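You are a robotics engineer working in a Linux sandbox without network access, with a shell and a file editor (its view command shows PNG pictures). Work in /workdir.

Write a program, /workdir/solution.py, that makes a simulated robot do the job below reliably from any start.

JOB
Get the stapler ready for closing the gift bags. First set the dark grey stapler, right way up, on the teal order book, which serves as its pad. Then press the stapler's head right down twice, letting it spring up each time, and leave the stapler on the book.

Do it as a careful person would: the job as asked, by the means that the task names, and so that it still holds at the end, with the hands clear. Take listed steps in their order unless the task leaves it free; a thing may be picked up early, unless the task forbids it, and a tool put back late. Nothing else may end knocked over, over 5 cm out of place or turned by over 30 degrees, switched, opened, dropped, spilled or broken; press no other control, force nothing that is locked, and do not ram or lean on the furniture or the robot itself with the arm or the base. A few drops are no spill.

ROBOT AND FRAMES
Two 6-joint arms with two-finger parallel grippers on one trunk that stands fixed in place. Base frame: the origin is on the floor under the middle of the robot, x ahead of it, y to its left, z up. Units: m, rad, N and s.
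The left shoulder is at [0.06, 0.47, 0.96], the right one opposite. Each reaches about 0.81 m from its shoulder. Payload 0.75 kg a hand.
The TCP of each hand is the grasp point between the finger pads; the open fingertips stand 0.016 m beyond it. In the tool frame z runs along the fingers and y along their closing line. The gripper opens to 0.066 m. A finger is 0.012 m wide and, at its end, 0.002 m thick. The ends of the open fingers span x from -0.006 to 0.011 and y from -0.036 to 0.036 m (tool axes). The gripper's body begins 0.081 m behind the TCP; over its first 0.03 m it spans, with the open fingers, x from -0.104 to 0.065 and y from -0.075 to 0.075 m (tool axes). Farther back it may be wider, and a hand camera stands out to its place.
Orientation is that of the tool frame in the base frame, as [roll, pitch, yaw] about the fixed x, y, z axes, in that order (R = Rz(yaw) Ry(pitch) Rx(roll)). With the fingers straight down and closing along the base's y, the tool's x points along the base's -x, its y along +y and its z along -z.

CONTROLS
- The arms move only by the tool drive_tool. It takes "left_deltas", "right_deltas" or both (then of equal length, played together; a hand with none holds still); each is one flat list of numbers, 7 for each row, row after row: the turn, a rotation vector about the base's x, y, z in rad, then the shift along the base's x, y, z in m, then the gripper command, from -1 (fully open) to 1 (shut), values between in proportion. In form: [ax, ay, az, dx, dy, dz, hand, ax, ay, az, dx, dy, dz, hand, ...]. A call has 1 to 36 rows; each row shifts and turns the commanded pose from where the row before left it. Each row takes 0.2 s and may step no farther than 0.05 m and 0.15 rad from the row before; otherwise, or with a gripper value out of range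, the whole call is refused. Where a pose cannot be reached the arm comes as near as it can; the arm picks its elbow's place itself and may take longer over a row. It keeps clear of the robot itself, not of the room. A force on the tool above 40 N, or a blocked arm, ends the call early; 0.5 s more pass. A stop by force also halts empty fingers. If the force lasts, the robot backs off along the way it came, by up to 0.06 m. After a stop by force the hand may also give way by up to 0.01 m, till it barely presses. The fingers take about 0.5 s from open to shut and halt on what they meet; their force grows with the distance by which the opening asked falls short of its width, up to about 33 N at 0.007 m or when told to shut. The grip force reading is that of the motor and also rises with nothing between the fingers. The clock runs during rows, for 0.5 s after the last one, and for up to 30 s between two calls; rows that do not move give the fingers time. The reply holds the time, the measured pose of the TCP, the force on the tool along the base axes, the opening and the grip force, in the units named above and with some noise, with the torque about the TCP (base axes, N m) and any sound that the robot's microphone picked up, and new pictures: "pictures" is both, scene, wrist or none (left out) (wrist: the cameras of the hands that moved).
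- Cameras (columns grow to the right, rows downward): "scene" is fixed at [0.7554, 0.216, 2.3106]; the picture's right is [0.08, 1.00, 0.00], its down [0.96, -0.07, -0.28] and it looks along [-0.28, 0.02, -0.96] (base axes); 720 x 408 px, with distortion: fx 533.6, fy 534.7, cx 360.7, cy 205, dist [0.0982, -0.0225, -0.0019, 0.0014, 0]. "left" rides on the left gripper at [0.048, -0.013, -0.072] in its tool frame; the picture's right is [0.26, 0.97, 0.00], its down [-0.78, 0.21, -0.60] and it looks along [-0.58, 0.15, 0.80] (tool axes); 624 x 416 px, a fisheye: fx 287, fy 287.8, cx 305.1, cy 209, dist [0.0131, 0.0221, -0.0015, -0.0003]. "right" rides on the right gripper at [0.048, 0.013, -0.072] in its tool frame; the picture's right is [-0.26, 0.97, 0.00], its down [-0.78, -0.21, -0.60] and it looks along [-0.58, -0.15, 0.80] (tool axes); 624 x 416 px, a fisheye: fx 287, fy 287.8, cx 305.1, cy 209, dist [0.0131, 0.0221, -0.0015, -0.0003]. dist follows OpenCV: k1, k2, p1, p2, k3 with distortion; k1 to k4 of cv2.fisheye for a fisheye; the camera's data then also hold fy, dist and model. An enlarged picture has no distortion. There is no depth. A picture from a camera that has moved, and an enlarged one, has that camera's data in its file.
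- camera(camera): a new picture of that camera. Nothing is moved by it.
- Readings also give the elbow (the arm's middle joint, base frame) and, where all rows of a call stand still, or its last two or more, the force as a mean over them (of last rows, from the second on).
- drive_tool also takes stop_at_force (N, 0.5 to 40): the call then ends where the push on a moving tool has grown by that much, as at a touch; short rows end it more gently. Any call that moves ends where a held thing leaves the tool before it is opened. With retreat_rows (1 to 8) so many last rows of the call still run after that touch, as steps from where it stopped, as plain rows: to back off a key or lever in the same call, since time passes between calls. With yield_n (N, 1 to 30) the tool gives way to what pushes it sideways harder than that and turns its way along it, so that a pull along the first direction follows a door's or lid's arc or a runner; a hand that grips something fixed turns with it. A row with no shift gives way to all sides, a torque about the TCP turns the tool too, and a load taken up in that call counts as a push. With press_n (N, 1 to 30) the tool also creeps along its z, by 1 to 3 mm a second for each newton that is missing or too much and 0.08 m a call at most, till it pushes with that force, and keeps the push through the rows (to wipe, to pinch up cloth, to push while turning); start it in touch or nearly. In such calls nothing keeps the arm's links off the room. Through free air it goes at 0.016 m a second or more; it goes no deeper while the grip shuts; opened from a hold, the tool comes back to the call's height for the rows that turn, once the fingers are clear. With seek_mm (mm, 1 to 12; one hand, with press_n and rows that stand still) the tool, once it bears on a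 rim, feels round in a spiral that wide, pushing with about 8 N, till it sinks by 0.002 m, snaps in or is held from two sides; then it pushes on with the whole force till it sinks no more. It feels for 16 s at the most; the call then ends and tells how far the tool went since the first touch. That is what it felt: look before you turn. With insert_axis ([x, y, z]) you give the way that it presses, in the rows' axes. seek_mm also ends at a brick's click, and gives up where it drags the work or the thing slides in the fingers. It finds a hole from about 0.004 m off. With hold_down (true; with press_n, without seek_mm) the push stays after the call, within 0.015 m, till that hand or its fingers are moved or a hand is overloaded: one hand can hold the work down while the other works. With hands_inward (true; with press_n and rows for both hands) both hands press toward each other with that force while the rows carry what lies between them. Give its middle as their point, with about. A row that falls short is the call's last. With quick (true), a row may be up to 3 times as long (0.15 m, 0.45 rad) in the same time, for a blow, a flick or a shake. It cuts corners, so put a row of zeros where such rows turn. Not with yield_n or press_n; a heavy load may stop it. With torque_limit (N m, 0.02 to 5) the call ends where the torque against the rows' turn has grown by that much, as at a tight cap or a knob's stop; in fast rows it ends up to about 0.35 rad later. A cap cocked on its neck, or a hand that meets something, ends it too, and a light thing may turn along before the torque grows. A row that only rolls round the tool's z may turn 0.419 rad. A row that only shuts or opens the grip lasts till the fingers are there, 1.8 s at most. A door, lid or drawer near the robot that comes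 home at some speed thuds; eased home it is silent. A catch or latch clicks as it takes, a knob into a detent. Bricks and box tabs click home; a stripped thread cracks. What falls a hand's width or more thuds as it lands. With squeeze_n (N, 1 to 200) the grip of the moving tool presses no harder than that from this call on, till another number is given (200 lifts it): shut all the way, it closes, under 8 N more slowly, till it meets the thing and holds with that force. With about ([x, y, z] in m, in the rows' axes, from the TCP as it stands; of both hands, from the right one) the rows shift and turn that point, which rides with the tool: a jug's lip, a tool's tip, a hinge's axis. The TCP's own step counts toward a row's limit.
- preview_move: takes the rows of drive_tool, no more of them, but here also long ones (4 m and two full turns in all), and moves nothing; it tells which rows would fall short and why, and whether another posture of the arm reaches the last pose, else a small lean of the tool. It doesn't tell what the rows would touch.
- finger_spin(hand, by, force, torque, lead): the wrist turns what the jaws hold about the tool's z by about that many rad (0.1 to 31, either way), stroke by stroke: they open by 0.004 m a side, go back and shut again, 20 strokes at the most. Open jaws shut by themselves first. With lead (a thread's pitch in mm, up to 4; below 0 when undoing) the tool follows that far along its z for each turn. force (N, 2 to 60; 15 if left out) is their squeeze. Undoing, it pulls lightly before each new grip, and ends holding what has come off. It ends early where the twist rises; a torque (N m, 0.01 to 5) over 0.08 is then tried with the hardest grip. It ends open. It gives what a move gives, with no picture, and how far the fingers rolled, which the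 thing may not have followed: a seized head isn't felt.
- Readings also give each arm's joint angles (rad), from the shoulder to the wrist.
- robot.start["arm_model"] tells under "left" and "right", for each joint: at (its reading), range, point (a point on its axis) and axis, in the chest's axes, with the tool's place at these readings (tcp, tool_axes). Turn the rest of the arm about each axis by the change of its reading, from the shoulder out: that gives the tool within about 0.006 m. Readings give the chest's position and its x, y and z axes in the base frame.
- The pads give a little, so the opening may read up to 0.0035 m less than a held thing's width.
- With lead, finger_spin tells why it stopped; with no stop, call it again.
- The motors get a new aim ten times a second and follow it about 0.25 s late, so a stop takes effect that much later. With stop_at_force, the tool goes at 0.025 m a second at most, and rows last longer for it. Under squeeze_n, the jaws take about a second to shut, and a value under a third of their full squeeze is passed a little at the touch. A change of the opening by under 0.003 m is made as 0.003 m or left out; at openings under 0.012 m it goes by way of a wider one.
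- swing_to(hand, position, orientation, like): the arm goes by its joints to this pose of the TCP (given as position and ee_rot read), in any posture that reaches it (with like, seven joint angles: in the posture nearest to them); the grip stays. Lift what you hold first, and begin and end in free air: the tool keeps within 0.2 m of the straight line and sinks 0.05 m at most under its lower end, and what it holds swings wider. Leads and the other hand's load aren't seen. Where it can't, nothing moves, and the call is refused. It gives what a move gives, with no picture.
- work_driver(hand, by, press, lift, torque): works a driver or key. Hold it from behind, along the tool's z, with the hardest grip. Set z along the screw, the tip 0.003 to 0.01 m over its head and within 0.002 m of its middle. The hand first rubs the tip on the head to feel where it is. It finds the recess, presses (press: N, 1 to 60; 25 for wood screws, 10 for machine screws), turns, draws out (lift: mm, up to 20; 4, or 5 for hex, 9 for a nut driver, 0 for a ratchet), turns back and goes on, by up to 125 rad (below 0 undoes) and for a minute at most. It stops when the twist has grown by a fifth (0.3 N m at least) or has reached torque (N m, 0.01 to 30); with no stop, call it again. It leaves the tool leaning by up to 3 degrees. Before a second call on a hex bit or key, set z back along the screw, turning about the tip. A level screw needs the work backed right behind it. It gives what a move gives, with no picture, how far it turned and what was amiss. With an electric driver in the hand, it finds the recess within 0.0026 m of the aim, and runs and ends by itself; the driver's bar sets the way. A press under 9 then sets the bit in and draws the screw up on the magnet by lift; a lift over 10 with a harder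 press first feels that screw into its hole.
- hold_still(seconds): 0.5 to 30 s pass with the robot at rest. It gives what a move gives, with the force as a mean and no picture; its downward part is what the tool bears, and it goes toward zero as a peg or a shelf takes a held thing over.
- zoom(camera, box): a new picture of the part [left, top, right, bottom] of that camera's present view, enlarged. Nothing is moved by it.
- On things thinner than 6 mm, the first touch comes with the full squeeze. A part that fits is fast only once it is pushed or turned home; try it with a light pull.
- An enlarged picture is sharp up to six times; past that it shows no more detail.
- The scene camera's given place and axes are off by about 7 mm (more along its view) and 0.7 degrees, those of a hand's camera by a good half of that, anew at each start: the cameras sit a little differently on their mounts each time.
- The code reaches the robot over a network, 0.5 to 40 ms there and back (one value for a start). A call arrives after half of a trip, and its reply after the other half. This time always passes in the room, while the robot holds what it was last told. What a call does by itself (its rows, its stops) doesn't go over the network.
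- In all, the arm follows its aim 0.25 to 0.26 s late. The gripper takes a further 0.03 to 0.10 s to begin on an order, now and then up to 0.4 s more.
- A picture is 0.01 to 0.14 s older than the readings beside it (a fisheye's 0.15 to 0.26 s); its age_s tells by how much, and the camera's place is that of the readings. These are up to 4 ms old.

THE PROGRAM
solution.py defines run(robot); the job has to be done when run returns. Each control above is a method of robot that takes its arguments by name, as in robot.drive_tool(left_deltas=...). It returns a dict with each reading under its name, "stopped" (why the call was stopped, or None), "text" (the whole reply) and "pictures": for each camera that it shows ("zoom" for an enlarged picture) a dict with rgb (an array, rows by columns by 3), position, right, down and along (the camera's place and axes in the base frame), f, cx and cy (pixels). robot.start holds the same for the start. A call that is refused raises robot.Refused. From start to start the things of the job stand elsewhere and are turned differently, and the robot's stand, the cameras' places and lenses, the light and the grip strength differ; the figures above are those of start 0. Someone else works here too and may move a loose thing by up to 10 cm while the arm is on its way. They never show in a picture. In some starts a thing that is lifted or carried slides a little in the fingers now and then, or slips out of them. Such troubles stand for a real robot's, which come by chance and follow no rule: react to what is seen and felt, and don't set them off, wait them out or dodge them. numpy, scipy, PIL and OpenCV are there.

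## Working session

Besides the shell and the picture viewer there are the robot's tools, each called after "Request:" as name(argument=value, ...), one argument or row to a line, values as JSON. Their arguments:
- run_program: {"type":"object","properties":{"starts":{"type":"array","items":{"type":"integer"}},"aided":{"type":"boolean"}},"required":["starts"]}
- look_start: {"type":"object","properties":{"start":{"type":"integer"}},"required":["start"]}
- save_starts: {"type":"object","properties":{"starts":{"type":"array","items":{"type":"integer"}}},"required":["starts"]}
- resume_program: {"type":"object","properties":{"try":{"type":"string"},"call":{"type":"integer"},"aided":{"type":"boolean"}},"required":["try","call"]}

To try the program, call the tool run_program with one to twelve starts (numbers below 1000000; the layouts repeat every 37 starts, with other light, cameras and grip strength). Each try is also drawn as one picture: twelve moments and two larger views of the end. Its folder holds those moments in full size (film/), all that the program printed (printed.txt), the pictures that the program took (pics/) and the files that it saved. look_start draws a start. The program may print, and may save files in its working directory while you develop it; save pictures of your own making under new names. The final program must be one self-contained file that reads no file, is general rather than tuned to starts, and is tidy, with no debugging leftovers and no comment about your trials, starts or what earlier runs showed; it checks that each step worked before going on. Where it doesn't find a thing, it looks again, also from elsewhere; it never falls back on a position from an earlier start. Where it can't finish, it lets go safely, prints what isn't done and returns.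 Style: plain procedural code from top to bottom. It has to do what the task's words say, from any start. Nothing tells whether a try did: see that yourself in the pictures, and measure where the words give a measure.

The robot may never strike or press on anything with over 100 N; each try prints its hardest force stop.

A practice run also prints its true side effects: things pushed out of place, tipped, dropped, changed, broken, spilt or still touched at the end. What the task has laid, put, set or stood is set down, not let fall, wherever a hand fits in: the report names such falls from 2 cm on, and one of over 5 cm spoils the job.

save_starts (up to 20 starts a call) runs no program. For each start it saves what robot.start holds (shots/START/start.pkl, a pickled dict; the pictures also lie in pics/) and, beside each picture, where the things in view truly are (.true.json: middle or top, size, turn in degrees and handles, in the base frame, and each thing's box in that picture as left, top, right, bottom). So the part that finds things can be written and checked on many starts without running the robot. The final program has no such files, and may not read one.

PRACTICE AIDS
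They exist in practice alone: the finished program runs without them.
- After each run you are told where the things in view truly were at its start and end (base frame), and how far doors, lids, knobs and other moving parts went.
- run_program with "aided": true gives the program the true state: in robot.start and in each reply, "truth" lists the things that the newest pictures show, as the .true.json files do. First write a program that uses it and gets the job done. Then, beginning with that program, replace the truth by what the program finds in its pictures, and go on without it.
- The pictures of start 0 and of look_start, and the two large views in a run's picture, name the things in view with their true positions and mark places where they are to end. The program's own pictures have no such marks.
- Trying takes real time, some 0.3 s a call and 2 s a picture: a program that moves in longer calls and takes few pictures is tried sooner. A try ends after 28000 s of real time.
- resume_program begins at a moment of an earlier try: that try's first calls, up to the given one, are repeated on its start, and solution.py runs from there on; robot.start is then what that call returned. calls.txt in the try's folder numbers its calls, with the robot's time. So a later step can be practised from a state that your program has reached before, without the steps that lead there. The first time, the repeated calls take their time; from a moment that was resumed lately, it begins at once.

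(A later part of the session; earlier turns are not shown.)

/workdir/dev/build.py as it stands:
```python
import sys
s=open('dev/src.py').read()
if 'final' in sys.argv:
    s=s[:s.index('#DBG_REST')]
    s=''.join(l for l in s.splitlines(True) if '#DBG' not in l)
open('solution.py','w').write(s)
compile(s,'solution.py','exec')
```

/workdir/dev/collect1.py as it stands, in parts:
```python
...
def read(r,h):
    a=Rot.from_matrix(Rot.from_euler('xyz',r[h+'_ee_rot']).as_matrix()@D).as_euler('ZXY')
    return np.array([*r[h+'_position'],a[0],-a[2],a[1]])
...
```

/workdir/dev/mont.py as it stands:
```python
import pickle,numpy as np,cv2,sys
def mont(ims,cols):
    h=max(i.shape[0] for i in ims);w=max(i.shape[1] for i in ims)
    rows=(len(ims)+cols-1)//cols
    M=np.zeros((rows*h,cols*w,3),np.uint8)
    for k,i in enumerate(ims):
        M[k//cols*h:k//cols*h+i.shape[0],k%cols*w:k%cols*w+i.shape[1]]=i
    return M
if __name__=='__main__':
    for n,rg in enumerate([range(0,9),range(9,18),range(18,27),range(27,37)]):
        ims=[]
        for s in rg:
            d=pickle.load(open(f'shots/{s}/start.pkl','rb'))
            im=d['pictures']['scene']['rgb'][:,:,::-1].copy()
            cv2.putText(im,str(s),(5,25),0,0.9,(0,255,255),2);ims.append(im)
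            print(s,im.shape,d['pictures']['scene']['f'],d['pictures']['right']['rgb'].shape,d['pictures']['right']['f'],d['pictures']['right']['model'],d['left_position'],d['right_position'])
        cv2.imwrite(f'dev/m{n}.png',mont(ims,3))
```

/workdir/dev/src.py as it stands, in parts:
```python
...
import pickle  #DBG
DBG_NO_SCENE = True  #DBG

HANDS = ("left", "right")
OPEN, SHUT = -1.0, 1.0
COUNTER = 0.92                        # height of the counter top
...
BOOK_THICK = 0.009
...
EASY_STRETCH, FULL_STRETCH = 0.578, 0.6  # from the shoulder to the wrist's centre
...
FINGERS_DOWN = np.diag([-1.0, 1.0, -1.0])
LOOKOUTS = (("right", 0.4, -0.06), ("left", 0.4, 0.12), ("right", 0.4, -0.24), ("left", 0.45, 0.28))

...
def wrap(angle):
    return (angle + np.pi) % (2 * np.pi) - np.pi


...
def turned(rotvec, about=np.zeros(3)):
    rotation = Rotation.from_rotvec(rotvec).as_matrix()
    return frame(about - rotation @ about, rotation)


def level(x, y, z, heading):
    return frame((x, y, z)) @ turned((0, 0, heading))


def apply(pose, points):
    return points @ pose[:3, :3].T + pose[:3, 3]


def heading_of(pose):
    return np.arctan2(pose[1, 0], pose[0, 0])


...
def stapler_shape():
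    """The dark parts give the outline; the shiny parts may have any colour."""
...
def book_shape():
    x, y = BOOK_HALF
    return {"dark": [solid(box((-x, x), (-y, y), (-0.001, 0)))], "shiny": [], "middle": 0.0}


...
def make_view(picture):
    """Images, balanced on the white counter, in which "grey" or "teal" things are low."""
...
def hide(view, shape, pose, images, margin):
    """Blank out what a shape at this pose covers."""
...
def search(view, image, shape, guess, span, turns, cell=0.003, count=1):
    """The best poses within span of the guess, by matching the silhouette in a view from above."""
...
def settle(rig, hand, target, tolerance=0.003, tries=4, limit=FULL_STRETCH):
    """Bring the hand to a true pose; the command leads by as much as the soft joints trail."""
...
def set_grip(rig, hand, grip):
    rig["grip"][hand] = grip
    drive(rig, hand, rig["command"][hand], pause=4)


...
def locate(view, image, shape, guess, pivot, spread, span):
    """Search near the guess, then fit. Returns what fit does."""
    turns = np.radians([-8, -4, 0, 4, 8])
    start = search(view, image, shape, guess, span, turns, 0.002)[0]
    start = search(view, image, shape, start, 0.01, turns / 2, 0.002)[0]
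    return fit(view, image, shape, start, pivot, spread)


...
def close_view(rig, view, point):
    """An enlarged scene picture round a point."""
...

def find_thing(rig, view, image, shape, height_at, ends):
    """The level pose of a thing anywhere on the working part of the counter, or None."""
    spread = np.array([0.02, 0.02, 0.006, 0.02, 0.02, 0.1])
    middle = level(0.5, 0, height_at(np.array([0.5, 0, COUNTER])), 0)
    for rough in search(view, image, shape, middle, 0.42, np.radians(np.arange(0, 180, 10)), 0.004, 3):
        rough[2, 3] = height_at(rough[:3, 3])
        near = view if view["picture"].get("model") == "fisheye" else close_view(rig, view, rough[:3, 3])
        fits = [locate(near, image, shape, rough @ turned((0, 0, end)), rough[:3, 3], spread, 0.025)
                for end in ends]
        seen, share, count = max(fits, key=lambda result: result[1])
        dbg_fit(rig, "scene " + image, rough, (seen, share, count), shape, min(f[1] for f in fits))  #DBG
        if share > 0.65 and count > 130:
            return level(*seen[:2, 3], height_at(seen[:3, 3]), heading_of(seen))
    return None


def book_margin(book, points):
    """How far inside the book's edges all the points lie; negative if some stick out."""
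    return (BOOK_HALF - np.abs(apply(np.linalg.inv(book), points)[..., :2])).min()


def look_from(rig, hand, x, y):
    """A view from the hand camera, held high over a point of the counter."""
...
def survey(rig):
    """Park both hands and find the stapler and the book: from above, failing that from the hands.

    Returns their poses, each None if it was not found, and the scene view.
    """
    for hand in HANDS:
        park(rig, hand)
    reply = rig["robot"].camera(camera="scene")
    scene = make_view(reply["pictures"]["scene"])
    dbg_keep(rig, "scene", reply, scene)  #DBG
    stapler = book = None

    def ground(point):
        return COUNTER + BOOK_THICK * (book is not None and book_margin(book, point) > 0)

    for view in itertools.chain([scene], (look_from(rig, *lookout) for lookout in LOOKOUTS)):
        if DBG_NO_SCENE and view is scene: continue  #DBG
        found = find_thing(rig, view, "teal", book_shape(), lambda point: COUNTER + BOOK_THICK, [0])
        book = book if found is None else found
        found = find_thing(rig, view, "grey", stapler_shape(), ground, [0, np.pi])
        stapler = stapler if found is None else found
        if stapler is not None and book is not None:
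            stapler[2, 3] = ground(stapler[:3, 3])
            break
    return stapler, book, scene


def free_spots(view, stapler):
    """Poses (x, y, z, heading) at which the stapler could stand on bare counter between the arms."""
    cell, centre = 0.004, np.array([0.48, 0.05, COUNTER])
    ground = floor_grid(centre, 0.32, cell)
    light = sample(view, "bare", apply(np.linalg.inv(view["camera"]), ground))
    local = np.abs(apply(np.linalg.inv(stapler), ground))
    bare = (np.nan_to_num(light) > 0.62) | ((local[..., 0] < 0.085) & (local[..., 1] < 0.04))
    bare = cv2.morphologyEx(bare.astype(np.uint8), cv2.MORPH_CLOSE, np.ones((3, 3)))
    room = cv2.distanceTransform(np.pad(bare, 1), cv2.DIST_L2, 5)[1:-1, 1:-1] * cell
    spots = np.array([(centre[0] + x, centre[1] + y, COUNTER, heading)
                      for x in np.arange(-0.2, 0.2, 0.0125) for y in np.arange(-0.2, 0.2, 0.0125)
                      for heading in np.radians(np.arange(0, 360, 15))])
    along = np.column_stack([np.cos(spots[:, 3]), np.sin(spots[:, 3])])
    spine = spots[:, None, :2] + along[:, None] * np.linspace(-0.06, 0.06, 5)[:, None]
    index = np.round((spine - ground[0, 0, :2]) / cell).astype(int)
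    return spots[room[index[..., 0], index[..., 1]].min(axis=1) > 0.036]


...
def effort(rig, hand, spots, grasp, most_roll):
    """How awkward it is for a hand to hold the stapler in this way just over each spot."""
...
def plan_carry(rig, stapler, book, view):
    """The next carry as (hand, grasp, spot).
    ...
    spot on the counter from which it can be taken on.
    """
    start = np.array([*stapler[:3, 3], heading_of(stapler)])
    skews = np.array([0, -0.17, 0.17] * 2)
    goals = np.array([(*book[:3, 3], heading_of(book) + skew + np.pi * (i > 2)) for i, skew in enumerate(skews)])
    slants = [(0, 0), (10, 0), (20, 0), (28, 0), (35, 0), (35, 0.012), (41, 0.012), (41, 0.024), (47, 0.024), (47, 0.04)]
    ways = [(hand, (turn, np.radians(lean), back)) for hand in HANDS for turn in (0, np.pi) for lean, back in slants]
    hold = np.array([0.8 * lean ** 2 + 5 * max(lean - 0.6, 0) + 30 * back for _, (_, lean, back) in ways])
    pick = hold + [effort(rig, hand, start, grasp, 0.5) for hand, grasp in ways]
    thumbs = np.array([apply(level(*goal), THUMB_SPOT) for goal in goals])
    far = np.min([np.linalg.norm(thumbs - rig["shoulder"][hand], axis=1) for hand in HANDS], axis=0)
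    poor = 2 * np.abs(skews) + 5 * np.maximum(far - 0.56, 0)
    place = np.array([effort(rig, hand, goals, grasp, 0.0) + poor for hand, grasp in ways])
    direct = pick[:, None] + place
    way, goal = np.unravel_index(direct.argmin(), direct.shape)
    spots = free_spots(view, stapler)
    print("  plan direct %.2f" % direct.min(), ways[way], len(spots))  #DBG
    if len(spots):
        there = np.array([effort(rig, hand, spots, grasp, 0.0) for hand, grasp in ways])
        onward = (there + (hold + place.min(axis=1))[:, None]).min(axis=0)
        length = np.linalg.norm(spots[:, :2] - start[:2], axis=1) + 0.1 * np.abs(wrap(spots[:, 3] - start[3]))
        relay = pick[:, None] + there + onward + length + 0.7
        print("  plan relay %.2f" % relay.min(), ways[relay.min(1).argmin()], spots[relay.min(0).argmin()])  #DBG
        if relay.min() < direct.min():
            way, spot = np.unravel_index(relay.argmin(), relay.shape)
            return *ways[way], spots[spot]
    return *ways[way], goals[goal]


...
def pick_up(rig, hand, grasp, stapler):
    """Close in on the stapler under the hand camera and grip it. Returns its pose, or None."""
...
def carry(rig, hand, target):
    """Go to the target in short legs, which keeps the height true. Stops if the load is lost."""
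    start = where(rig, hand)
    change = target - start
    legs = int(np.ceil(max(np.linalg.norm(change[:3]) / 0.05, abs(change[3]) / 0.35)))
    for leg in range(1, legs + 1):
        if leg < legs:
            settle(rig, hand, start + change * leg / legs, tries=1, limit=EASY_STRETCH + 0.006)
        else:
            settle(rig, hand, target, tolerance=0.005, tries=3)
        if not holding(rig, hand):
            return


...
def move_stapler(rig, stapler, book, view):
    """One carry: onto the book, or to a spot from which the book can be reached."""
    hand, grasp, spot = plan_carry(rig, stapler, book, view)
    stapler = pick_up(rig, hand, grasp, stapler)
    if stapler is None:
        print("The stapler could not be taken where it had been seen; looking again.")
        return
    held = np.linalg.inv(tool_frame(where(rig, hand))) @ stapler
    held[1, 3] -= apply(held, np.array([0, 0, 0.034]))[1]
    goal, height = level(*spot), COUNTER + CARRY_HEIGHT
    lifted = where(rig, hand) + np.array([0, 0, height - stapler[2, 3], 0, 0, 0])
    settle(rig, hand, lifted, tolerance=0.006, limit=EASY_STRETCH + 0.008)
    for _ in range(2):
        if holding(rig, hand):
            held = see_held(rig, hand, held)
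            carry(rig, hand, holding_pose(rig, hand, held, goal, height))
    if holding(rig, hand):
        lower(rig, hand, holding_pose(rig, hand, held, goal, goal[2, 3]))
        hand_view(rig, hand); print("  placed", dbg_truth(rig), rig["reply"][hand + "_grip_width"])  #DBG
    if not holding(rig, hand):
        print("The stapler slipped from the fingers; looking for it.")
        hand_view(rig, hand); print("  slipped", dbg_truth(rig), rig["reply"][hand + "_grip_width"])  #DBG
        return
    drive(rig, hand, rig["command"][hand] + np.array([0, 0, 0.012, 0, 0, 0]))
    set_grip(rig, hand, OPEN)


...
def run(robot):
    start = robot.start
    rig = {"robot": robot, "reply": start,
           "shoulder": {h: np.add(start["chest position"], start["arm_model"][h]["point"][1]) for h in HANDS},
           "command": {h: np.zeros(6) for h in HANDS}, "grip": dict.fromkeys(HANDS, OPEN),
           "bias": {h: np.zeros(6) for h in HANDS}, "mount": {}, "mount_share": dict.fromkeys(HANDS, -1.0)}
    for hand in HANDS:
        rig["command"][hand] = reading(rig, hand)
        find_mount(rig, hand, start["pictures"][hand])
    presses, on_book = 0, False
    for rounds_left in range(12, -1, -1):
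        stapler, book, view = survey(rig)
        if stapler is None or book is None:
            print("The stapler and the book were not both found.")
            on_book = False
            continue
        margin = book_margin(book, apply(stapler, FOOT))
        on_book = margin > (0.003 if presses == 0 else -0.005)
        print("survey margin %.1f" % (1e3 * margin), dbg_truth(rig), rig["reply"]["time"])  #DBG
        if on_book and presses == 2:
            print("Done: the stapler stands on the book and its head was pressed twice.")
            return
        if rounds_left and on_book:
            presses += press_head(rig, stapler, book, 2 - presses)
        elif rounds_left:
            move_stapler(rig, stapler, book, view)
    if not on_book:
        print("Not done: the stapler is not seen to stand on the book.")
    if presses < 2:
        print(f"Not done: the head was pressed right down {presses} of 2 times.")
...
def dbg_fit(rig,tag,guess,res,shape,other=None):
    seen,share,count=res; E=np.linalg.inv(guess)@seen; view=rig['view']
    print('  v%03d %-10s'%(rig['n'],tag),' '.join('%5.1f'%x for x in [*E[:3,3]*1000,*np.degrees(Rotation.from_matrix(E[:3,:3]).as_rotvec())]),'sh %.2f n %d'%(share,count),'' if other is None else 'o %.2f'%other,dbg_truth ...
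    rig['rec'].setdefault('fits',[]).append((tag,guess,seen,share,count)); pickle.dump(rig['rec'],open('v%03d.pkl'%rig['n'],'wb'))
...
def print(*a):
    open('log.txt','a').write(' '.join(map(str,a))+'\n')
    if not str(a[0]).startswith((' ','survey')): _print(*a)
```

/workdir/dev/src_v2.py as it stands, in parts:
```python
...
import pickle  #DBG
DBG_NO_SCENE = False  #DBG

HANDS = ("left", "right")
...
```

View /workdir/dev/v.png

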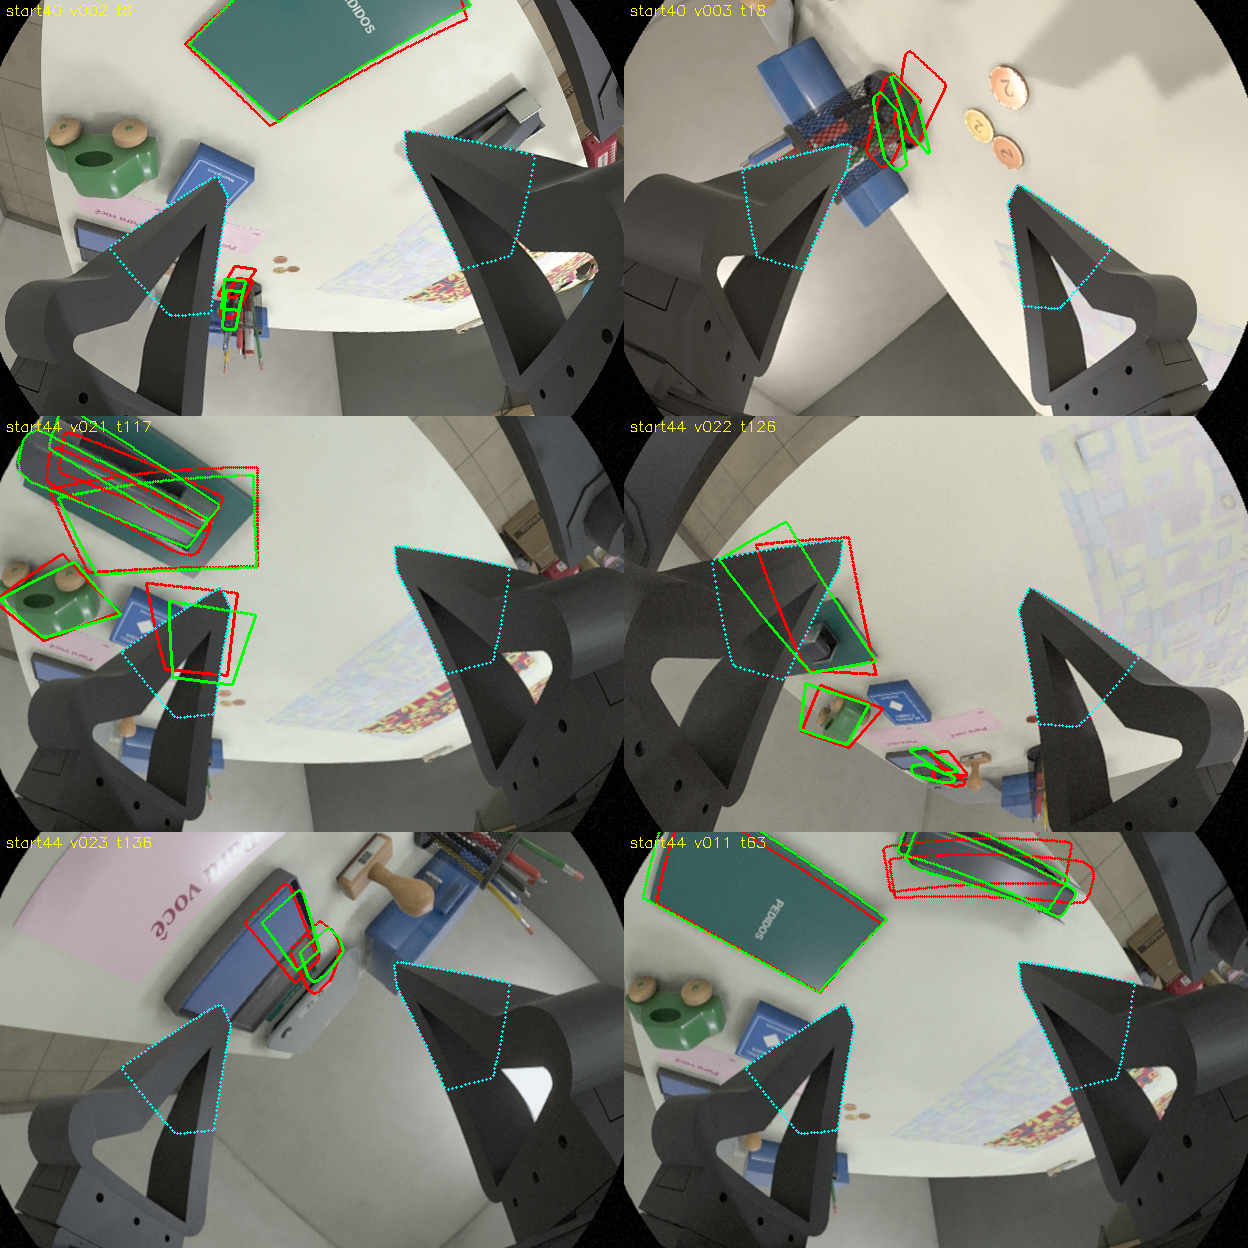

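```bash
cd /workdir && grep -H "scene " runs/00[6-9]*/log.txt runs/01[0-2]*/log.txt | awk '$(NF-4)<0.96' | cut -c1-140; python3 - <<'E'
import glob,json,numpy as np
P=[];B=[]
for f in glob.glob('/workdir/shots/*/pics/*scene.true.json'):
    d=json.load(open(f)); d=d if isinstance(d,list) else d.get('things',d)
    for x in d:
        if x['name']=='dark grey stapler': P.append(x['centre'][:2])
        if x['name']=='teal order book': B.append(x['centre'][:2])
print(np.min(P,0),np.max(P,0),np.min(B,0),np.max(B,0))
E
```

```text
runs/007_start33/log.txt:  v025 scene teal   0.7  -4.7   4.5  -0.7   0.5  -4.3 sh 0.85 n 333 o 0.85 
runs/008_start34/log.txt:  v012 scene teal   0.7  -1.9   6.7   0.7   0.7  -0.1 sh 0.70 n 276 o 0.70 
runs/008_start6/log.txt:  v021 scene teal   3.2  -2.3   7.1   0.9   0.7  -0.6 sh 0.94 n 367 o 0.94 
runs/011_start9/log.txt:  v013 scene grey   3.0  -0.2  26.8   1.4 -12.5 179.3 sh 0.57 n 127 o 0.52 
runs/011_start9/log.txt:  v014 scene grey   3.8   6.4   1.1  -1.2  -0.6 179.7 sh 0.86 n 194 o 0.71 
runs/012_start42/log.txt:  v027 scene teal  -2.0  -0.3   2.3   0.3  -0.9   3.9 sh 0.95 n 374 o 0.95 
[ 0.326 -0.045] [0.626 0.231] [ 0.352 -0.271] [0.519 0.043]
```

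```bash
cd /workdir && python3 dev/ov.py 3 007_start33 25 008_start34 12 008_start6 21 011_start9 13 14 012_start42 27; grep -A4 -B3 "v013 scene" runs/011_start9/log.txt | cut -c1-170
```

```text
    lower h -1.6 lag 10.0 [10.1, -9.1, 19.3]
    lower h -2.4 lag 14.2 [9.0, -9.8, 21.7]
  v012 scene teal   2.1  -0.4  11.5   0.3  -0.9   0.0 sh 1.00 n 392 o 1.00 
  v013 scene grey   3.0  -0.2  26.8   1.4 -12.5 179.3 sh 0.57 n 127 o 0.52 
  v014 scene grey   3.8   6.4   1.1  -1.2  -0.6 179.7 sh 0.86 n 194 o 0.71 
survey margin -173.8 ([0.391, 0.065, 0.937], 0.0, 0, 0.92) -0.0 ([0.513, -0.061], -80.0) 49.6
  plan direct 0.38 ('right', (3.141592653589793, np.float64(0.6108652381980153), 0)) 7040
  plan relay 1.15 ('left', (0, np.float64(0.17453292519943295), 0)) [0.3925     0.0625     0.92       4.71238898]
```

View /workdir/dev/v.png

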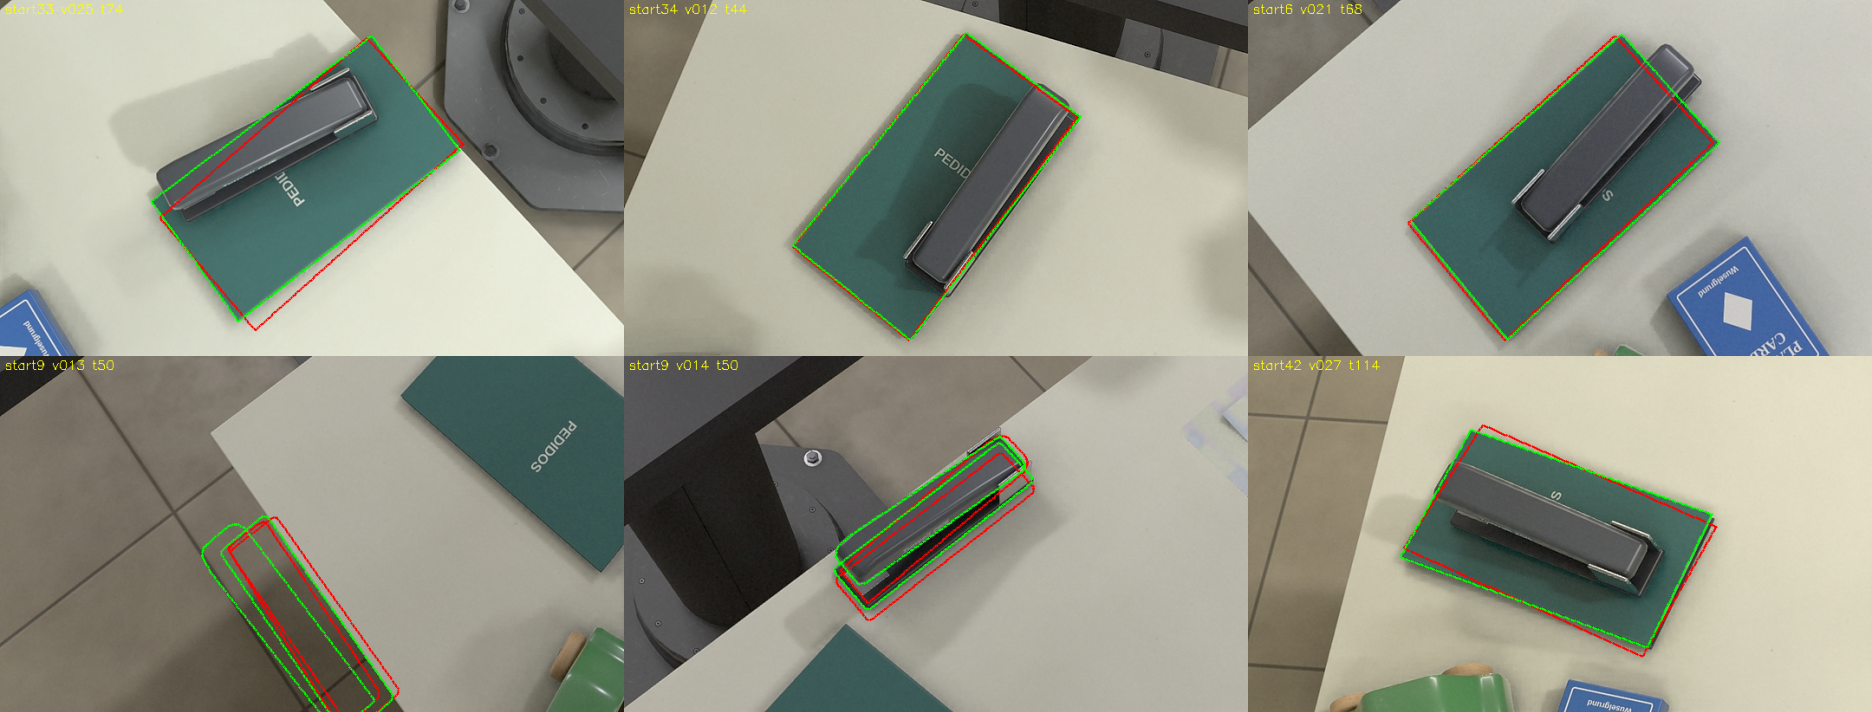

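```bash
cd /workdir && python3 - <<'E'
s=open('dev/src.py').read()
old=s[s.index('def find_thing('):s.index('def book_margin(')]
new='''def find_thing(rig, view, image, shape, height, ends):
    """The level pose of a thing on the counter, or None. A hand camera is trusted only close by."""
    by_hand = view["picture"].get("model") == "fisheye"
    middle, span = (apply(view["camera"], np.array([0, 0, 0.15])), 0.18) if by_hand else ((0.5, 0), 0.42)
    spread, turns = np.array([0.02, 0.02, 0.006, 0.02, 0.02, 0.1]), np.radians(np.arange(0, 180, 10))
    found, best = None, 0.8 if by_hand else 0.66
    for rough in search(view, image, shape, level(*middle[:2], height, 0), span, turns, 0.004, 3):
        near = view if by_hand else close_view(rig, view, rough[:3, 3])
        for end in ends:
            seen, share, count = locate(near, image, shape, rough @ turned((0, 0, end)), rough[:3, 3], spread, 0.025)
            dbg_fit(rig, "scene " + image, rough @ turned((0, 0, end)), (seen, share, count), shape) if share > 0.6 else None  #DBG
            if share > best and count > 130:
                found, best = level(*seen[:2, 3], height, heading_of(seen)), share
        if best > 0.9:
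            break
    return found


'''
s=s.replace(old,new)
old=s[s.index('    stapler = book = None\n'):s.index('def free_spots(')]
new='''    stapler = book = None
    for view in itertools.chain([scene], (look_from(rig, *lookout) for lookout in LOOKOUTS)):
        if DBG_NO_SCENE and view is scene: continue  #DBG
        if stapler is None:
            stapler = find_thing(rig, view, "grey", stapler_shape(), COUNTER + BOOK_THICK / 2, [0, np.pi])
        if stapler is not None:
            hide(view, stapler_shape(), stapler, ["teal"], 1)
        if book is None:
            book = find_thing(rig, view, "teal", book_shape(), COUNTER + BOOK_THICK, [0])
        if stapler is not None and book is not None:
            stapler[2, 3] = COUNTER + BOOK_THICK * (book_margin(book, stapler[:3, 3]) > 0)
            break
    return stapler, book, scene


'''
s=s.replace(old,new)
s=s.replace('''LOOKOUTS = (("right", 0.4, -0.06), ("left", 0.4, 0.12), ("right", 0.4, -0.24), ("left", 0.45, 0.28))''',
'''LOOKOUTS = (("right", 0.34, -0.14), ("left", 0.34, 0.16), ("right", 0.34, -0.3), ("left", 0.46, 0.22),
            ("right", 0.44, -0.08), ("left", 0.32, 0.3))''')
s=s.replace('''    """Poses (x, y, z, heading) at which the stapler could stand on bare counter between the arms."""''',
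'''    """Where (x, y, z, heading) the stapler could stand on bare counter, and how much room it has."""''')
s=s.replace('''    return spots[room[index[..., 0], index[..., 1]].min(axis=1) > 0.036]
''','''    room = room[index[..., 0], index[..., 1]].min(axis=1)
    return spots[room > 0.036], room[room > 0.036]
''')
s=s.replace("    spots = free_spots(view, stapler)\n","    spots, room = free_spots(view, stapler)\n")
s=s.replace("onward + length + 0.7\n","onward + length + 25 * np.maximum(0.056 - room, 0) + 0.6\n")
s=s.replace('''    pick = hold + [effort(rig, hand, start, grasp, 0.5) for hand, grasp in ways]
''','''    pick = hold + [effort(rig, hand, start, grasp, 0.5) + 0.4 * rig["failed"].count((hand, grasp))
                   for hand, grasp in ways]
''')
s=s.replace('''        print("The stapler could not be taken where it had been seen; looking again.")
''','''        print("The stapler could not be taken where it had been seen; looking again.")
        rig["failed"].append((hand, grasp))
''')
s=s.replace('''"mount_share": dict.fromkeys(HANDS, -1.0)}''','''"mount_share": dict.fromkeys(HANDS, -1.0),
           "failed": []}''')
open('dev/src.py','w').write(s)
E
cat dev/t3.py
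```

```text
import sys,pickle,json,glob,numpy as np,builtins
sys.path.insert(0,'dev')
import src
src.print=lambda *a:None
from src import *
print=builtins.print
for s in range(37):
    st=pickle.load(open(f'shots/{s}/start.pkl','rb'))
    T=json.load(open(glob.glob(f'shots/{s}/pics/*scene.true.json')[0]))
    T=T if isinstance(T,list) else T.get('things',T)
    T={t['name']:t for t in T}
    a,b=T['dark grey stapler'],T['teal order book']
    S=level(*a['centre'][:2],COUNTER,np.radians(a['yaw']-90)); B=level(*b['centre'][:2],COUNTER+BOOK_THICK,np.radians(b['yaw']-90))
    rig={"shoulder": {h: np.add(st["chest position"], st["arm_model"][h]["point"][1]) for h in HANDS}}
    view=make_view(st['pictures']['scene'])
    hand,g,spot=plan_carry(rig,S,B,view); onto=spot[2]>0.925
    d=[min(np.linalg.norm((apply(B@turned((0,0,e)),THUMB_SPOT)-rig['shoulder'][h])[:2]) for h in HANDS) for e in (0,np.pi)]
    dd=min(np.linalg.norm((apply(level(*spot),THUMB_SPOT)-rig['shoulder'][h])[:2]) for h in HANDS)
    print(s,'S',np.round(S[:2,3],2),round(np.degrees(heading_of(S))),'B',np.round(B[:2,3],2),round(np.degrees(heading_of(B))),'d %.2f %.2f'%tuple(d),'|',hand,'%d %d %d'%(np.degrees(g[0]),np.degrees(g[1]),g[2]*1000),'direct' if onto else 'RELAY',round(np.degrees(wrap(spot[3]))),'%.2f'%dd)
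```

```bash
cd /workdir && cat > dev/t4.py <<'E'
import sys,pickle,json,glob,numpy as np,builtins
sys.path.insert(0,'dev')
import src,src_v2
src.print=src_v2.print=lambda *a:None
from src import *
print=builtins.print
for s in range(37):
    st=pickle.load(open(f'shots/{s}/start.pkl','rb'))
    T=json.load(open(glob.glob(f'shots/{s}/pics/*scene.true.json')[0]))
    T=T if isinstance(T,list) else T.get('things',T)
    T={t['name']:t for t in T}
    a,b=T['dark grey stapler'],T['teal order book']
    S=level(*a['centre'][:2],COUNTER,np.radians(a['yaw']-90)); B=level(*b['centre'][:2],COUNTER+BOOK_THICK,np.radians(b['yaw']-90))
    rig={"failed":[],"shoulder": {h: np.add(st["chest position"], st["arm_model"][h]["point"][1]) for h in HANDS}}
    view=make_view(st['pictures']['scene']); out=[]
    sp,room=free_spots(view,S)
    for M in (src_v2,src):
        hand,g,spot=M.plan_carry(rig,S,B,view); onto=spot[2]>0.925
        t='%s %d %d %d'%(hand[0],np.degrees(g[0]),np.degrees(g[1]),g[2]*1000)
        if not onto:
            t+=' R(%.2f %.2f %d r%.0f)'%(*spot[:2],np.degrees(wrap(spot[3])),1e3*room[np.abs(sp-spot).sum(1).argmin()])
            hand,g,spot=M.plan_carry(rig,level(*spot),B,view)
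            t+=' %s %d %d %d %s'%(hand[0],np.degrees(g[0]),np.degrees(g[1]),g[2]*1000,'' if spot[2]>0.925 else 'AGAIN')
        out.append(t)
    print(s,out[0],'' if out[0]==out[1] else ' => '+out[1])
E
python3 dev/t4.py; python3 dev/build.py
```

```text
0 l 0 10 0 R(0.37 0.04 -90 r36) r 180 28 0   => l 0 20 0 R(0.41 0.05 -104 r56) r 180 35 0 
1 l 0 20 0 R(0.41 0.08 -90 r36) r 180 35 0   => r 0 41 24
2 l 180 20 0 R(0.37 0.05 75 r40) r 0 28 0   => l 180 20 0 R(0.37 0.06 90 r56) r 0 35 0 
3 l 0 28 0 
4 l 180 28 0 
5 l 0 28 0 R(0.36 0.03 -75 r46) r 180 28 0   => l 0 28 0 R(0.36 0.04 -90 r64) r 180 28 0 
6 r 0 47 24 
7 l 0 20 0 R(0.37 -0.01 -75 r38) r 180 20 0   => l 0 20 0 R(0.38 0.00 -90 r64) r 180 20 0 
8 l 180 28 0 
9 l 0 10 0 R(0.39 0.06 -90 r36) r 180 35 0   => l 0 10 0 R(0.42 0.08 -104 r44) r 180 35 0 
10 l 0 10 0 R(0.36 0.03 -75 r48) r 180 28 0   => l 0 10 0 R(0.37 0.04 -90 r61) r 180 28 0 
11 l 0 10 0 R(0.37 0.04 -90 r44) r 180 28 0   => l 0 10 0 R(0.36 0.04 -90 r52) r 180 28 0 
12 l 0 35 0 
13 l 0 0 0 R(0.36 0.06 -135 r39) r 180 28 0   => l 0 0 0 R(0.38 0.09 -135 r58) r 180 35 0 
14 l 0 28 0 R(0.33 0.04 -90 r39) r 180 20 0   => l 0 35 0 R(0.41 0.04 15 r56) r 0 35 0 
15 l 180 10 0 R(0.37 0.05 75 r46) r 0 28 0   => l 180 10 0 R(0.39 0.08 59 r60) r 0 35 0 
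16 l 180 20 0 R(0.37 0.06 75 r36) r 0 28 0   => l 180 20 0 R(0.39 0.09 75 r57) r 0 35 0 
17 l 180 35 12 
18 l 180 0 0 R(0.32 0.05 59 r38) r 0 20 0   => l 180 0 0 R(0.34 0.08 59 r56) r 0 28 0 
19 l 180 28 0 R(0.30 0.09 75 r39) r 0 28 0   => l 180 28 0 R(0.33 0.11 59 r55) r 0 35 0 
20 l 180 0 0 R(0.38 0.06 -135 r41) r 180 28 0   => l 180 10 0 R(0.41 0.08 -149 r55) r 180 35 0 
21 l 180 41 12 R(0.34 -0.05 90 r38) r 0 0 0   => l 180 41 12 R(0.39 0.01 59 r59) r 0 20 0 
22 l 180 35 0 
23 r 0 35 0 
24 l 0 20 0 R(0.34 0.05 -90 r44) r 180 28 0   => l 0 20 0 R(0.38 0.06 -120 r51) r 180 28 0 
25 l 180 20 0 R(0.39 0.08 -135 r40) r 180 35 0   => l 180 20 0 R(0.42 0.06 -149 r52) r 180 35 0 
26 l 180 20 0 R(0.41 0.03 90 r42) r 0 28 0   => l 180 20 0 R(0.43 0.06 75 r54) r 0 35 0 
27 r 0 28 0 
28 l 180 28 0 R(0.32 0.00 90 r44) r 0 10 0   => l 180 28 0 R(0.33 0.01 104 r56) r 0 20 0 
29 l 180 10 0 R(0.38 0.06 59 r36) r 0 28 0   => l 0 0 0 R(0.39 0.10 59 r53) r 0 35 0 
30 l 180 28 0 R(0.36 -0.02 90 r48) r 0 10 0   => l 180 28 0 R(0.37 0.00 90 r59) r 0 20 0 
31 r 180 41 12 
32 r 180 10 0 
33 l 0 28 0 
34 l 180 20 0 
35 l 0 35 0 
36 l 180 10 0 R(0.36 0.03 90 r40) r 0 20 0   => l 180 0 0 R(0.41 0.08 -120 r58) r 180 35 0 
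```

Request:
run_program(
  starts=[40,44],
  aided=true,
)

```text
start 40: the program ran to its end; ended at 222 s after 203 calls; force stops 0; side effects: none; picture: runs/014_start40/film.png
truly, at the start (base frame, m): dark grey stapler middle [0.377, 0.172, 0.937], turned 81.0 degrees; teal order book middle [0.373, -0.039, 0.924], turned 71.0 degrees; stapler head middle [0.381, 0.171, 0.952], turned to -0.0 degrees (shut 0.0, open 8.0)
truly, at the end (base frame, m): dark grey stapler middle [0.374, -0.041, 0.946], turned 71.0 degrees; teal order book middle [0.373, -0.039, 0.924], turned 71.0 degrees; stapler head middle [0.378, -0.042, 0.961], turned to -0.0 degrees (shut 0.0, open 8.0); wrapping paper sheet middle [0.575, 0.562, 0.921], its own corners [[0.325, 0.864, 0.92], [0.346, 0.244, 0.92], [0.825, 0.26, 0.92], [0.805, 0.88, 0.921]], 100% lying open; wrapping paper sheet middle [0.585, 0.594, 0.921], its own corners [[0.333, 0.895, 0.92], [0.357, 0.276, 0.925], [0.836, 0.294, 0.92], [0.813, 0.913, 0.921]], 100% lying open; wrapping paper sheet middle [0.556, 0.663, 0.92], its own corners [[0.354, 0.949, 0.92], [0.283, 0.444, 0.923], [0.758, 0.377, 0.92], [0.829, 0.882, 0.92]], 100% lying open; folded wrapping sheet middle [0.573, 0.71, 0.923], its own corners [[0.332, 0.738, 0.922], [0.33, 0.793, 0.921], [0.81, 0.807, 0.922], [0.812, 0.751, 0.922]], 47% lying open; wrapping paper sheet middle [0.609, 0.658, 0.92], its own corners [[0.422, 0.996, 0.923], [0.322, 0.399, 0.92], [0.796, 0.32, 0.92], [0.895, 0.917, 0.92]], 100% lying open
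truly, parts that move: stapler head turns from 0 (shut) to 8 (open) degrees: -0 at the start, -0 to 8 on the way, -0 at the end
The stapler could not be taken where it had been seen; looking again.
Done: the stapler stands on the book and its head was pressed twice.

start 44: the program ran to its end; ended at 181 s after 174 calls; force stops 1, the hardest at 43 N; side effects: none; picture: runs/014_start44/film.png
truly, at the start (base frame, m): dark grey stapler middle [0.405, 0.029, 0.937], turned 48.0 degrees; teal order book middle [0.479, -0.156, 0.924], turned -9.0 degrees; stapler head middle [0.408, 0.026, 0.952], turned to -0.0 degrees (shut 0.0, open 8.0); toy car middle [0.63, -0.22, 0.951], turned -70.0 degrees; pack of cards middle [0.64, -0.1, 0.929], turned -98.0 degrees
truly, at the end (base frame, m): dark grey stapler middle [0.47, -0.163, 0.946], turned -11.0 degrees; teal order book middle [0.479, -0.156, 0.924], turned -9.0 degrees; stapler head middle [0.469, -0.166, 0.961], turned to -0.0 degrees (shut 0.0, open 8.0); wrapping paper sheet middle [0.625, 0.512, 0.921], its own corners [[0.375, 0.814, 0.92], [0.396, 0.194, 0.92], [0.875, 0.21, 0.92], [0.855, 0.83, 0.921]], 100% lying open; wrapping paper sheet middle [0.635, 0.544, 0.921], its own corners [[0.383, 0.845, 0.92], [0.407, 0.226, 0.925], [0.886, 0.244, 0.92], [0.863, 0.863, 0.921]], 100% lying open
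truly, parts that move: stapler head turns from 0 (shut) to 8 (open) degrees: -0 at the start, -0 to 8 on the way, -0 at the end
Done: the stapler stands on the book and its head was pressed twice.
```

```bash
cd /workdir && python3 dev/sm.py runs/014_* | cut -c1-1500; python3 - <<'E'
s=open('dev/src.py').read()
s=s.replace('DBG_NO_SCENE = True  #DBG','DBG_NO_SCENE = False  #DBG\nDBG_DROP = True  #DBG')
s=s.replace('''            settle(rig, hand, start + change * leg / legs, tries=1, limit=EASY_STRETCH + 0.006)
''','''            settle(rig, hand, start + change * leg / legs, tries=1, limit=EASY_STRETCH + 0.006)
            if DBG_DROP and rig.get("onto") and not rig.get("dropped") and leg >= legs - 1: rig["dropped"] = 1; set_grip(rig, hand, OPEN); set_grip(rig, hand, SHUT); print("  !! drop w", rig["reply"][hand + "_grip_width"])  #DBG
''')
s=s.replace('''    stapler = pick_up(rig, hand, grasp, stapler)
''','''    rig["onto"] = spot[2] > 0.925  #DBG
    stapler = pick_up(rig, hand, grasp, stapler)
''')
open('dev/src.py','w').write(s)
E
python3 dev/build.py
```

```text
== 014_start40
   v002 scene grey -37,6,2,-0,0,3 sh0.60 n101   | M-205.1 | v005 again -9,3,-16,4,2,4 sh1.00 n125   | The stapler could not be taken w | v007 scene grey -40,8,-5,1,0,3 sh0.60 n101   | M-205.1 | v010 again 4,-1,-10,4,-0,2 sh0.96 n143   | G[-12. 26. 0.] 0.415 | v015 held -0,1,-4,-3,-4,-3 sh0.75 n93  ('9', '0.952') | pl[('0', '0.929')]0.0275 | v018 scene grey -5,10,15,0,-0,-7 sh0.64 n128   | M-12.9 | G[-7. 20. -0.] 0.510 | pl[('0', '0.929')]0.0285 | v027 scene grey -35,-22,-24,-1,-1,-0 sh0.63 n106   | M18.8 | P 13.0 give 0.04 touch 15.2 ang 8.0 | P 13.0 give 0.03 touch 16.7 ang 8.0 | v033 scene grey -8,0,6,-0,0,-17 sh0.74 n112   | M18.7
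== 014_start44
   v002 scene grey 12,6,-1,-0,-1,-19 sh0.65 n96   | M-131.0 | G[-43. 20. -0.] 0.528 | pl[('2', '0.92')]0.0283 | M-136.2 | G[90. 20. -0.] 0.534 | pl[('0', '0.929')]0.0283 | v021 scene grey -2,-16,-3,-1,-0,-1 sh0.70 n96   | M12.7 | !! 140.9  F | P 13.0 give 0.16 touch 20.4 ang 8.0 | P 13.8 give 0.00 touch 17.9 ang 8.0 | v027 scene grey 23,-2,2,-0,0,5 sh0.65 n41   | v027 scene grey -2,-19,-3,-1,0,-2 sh0.68 n90   | v027 scene teal -5,-1,0,-1,1,1 sh0.70 n135   | M11.1
```

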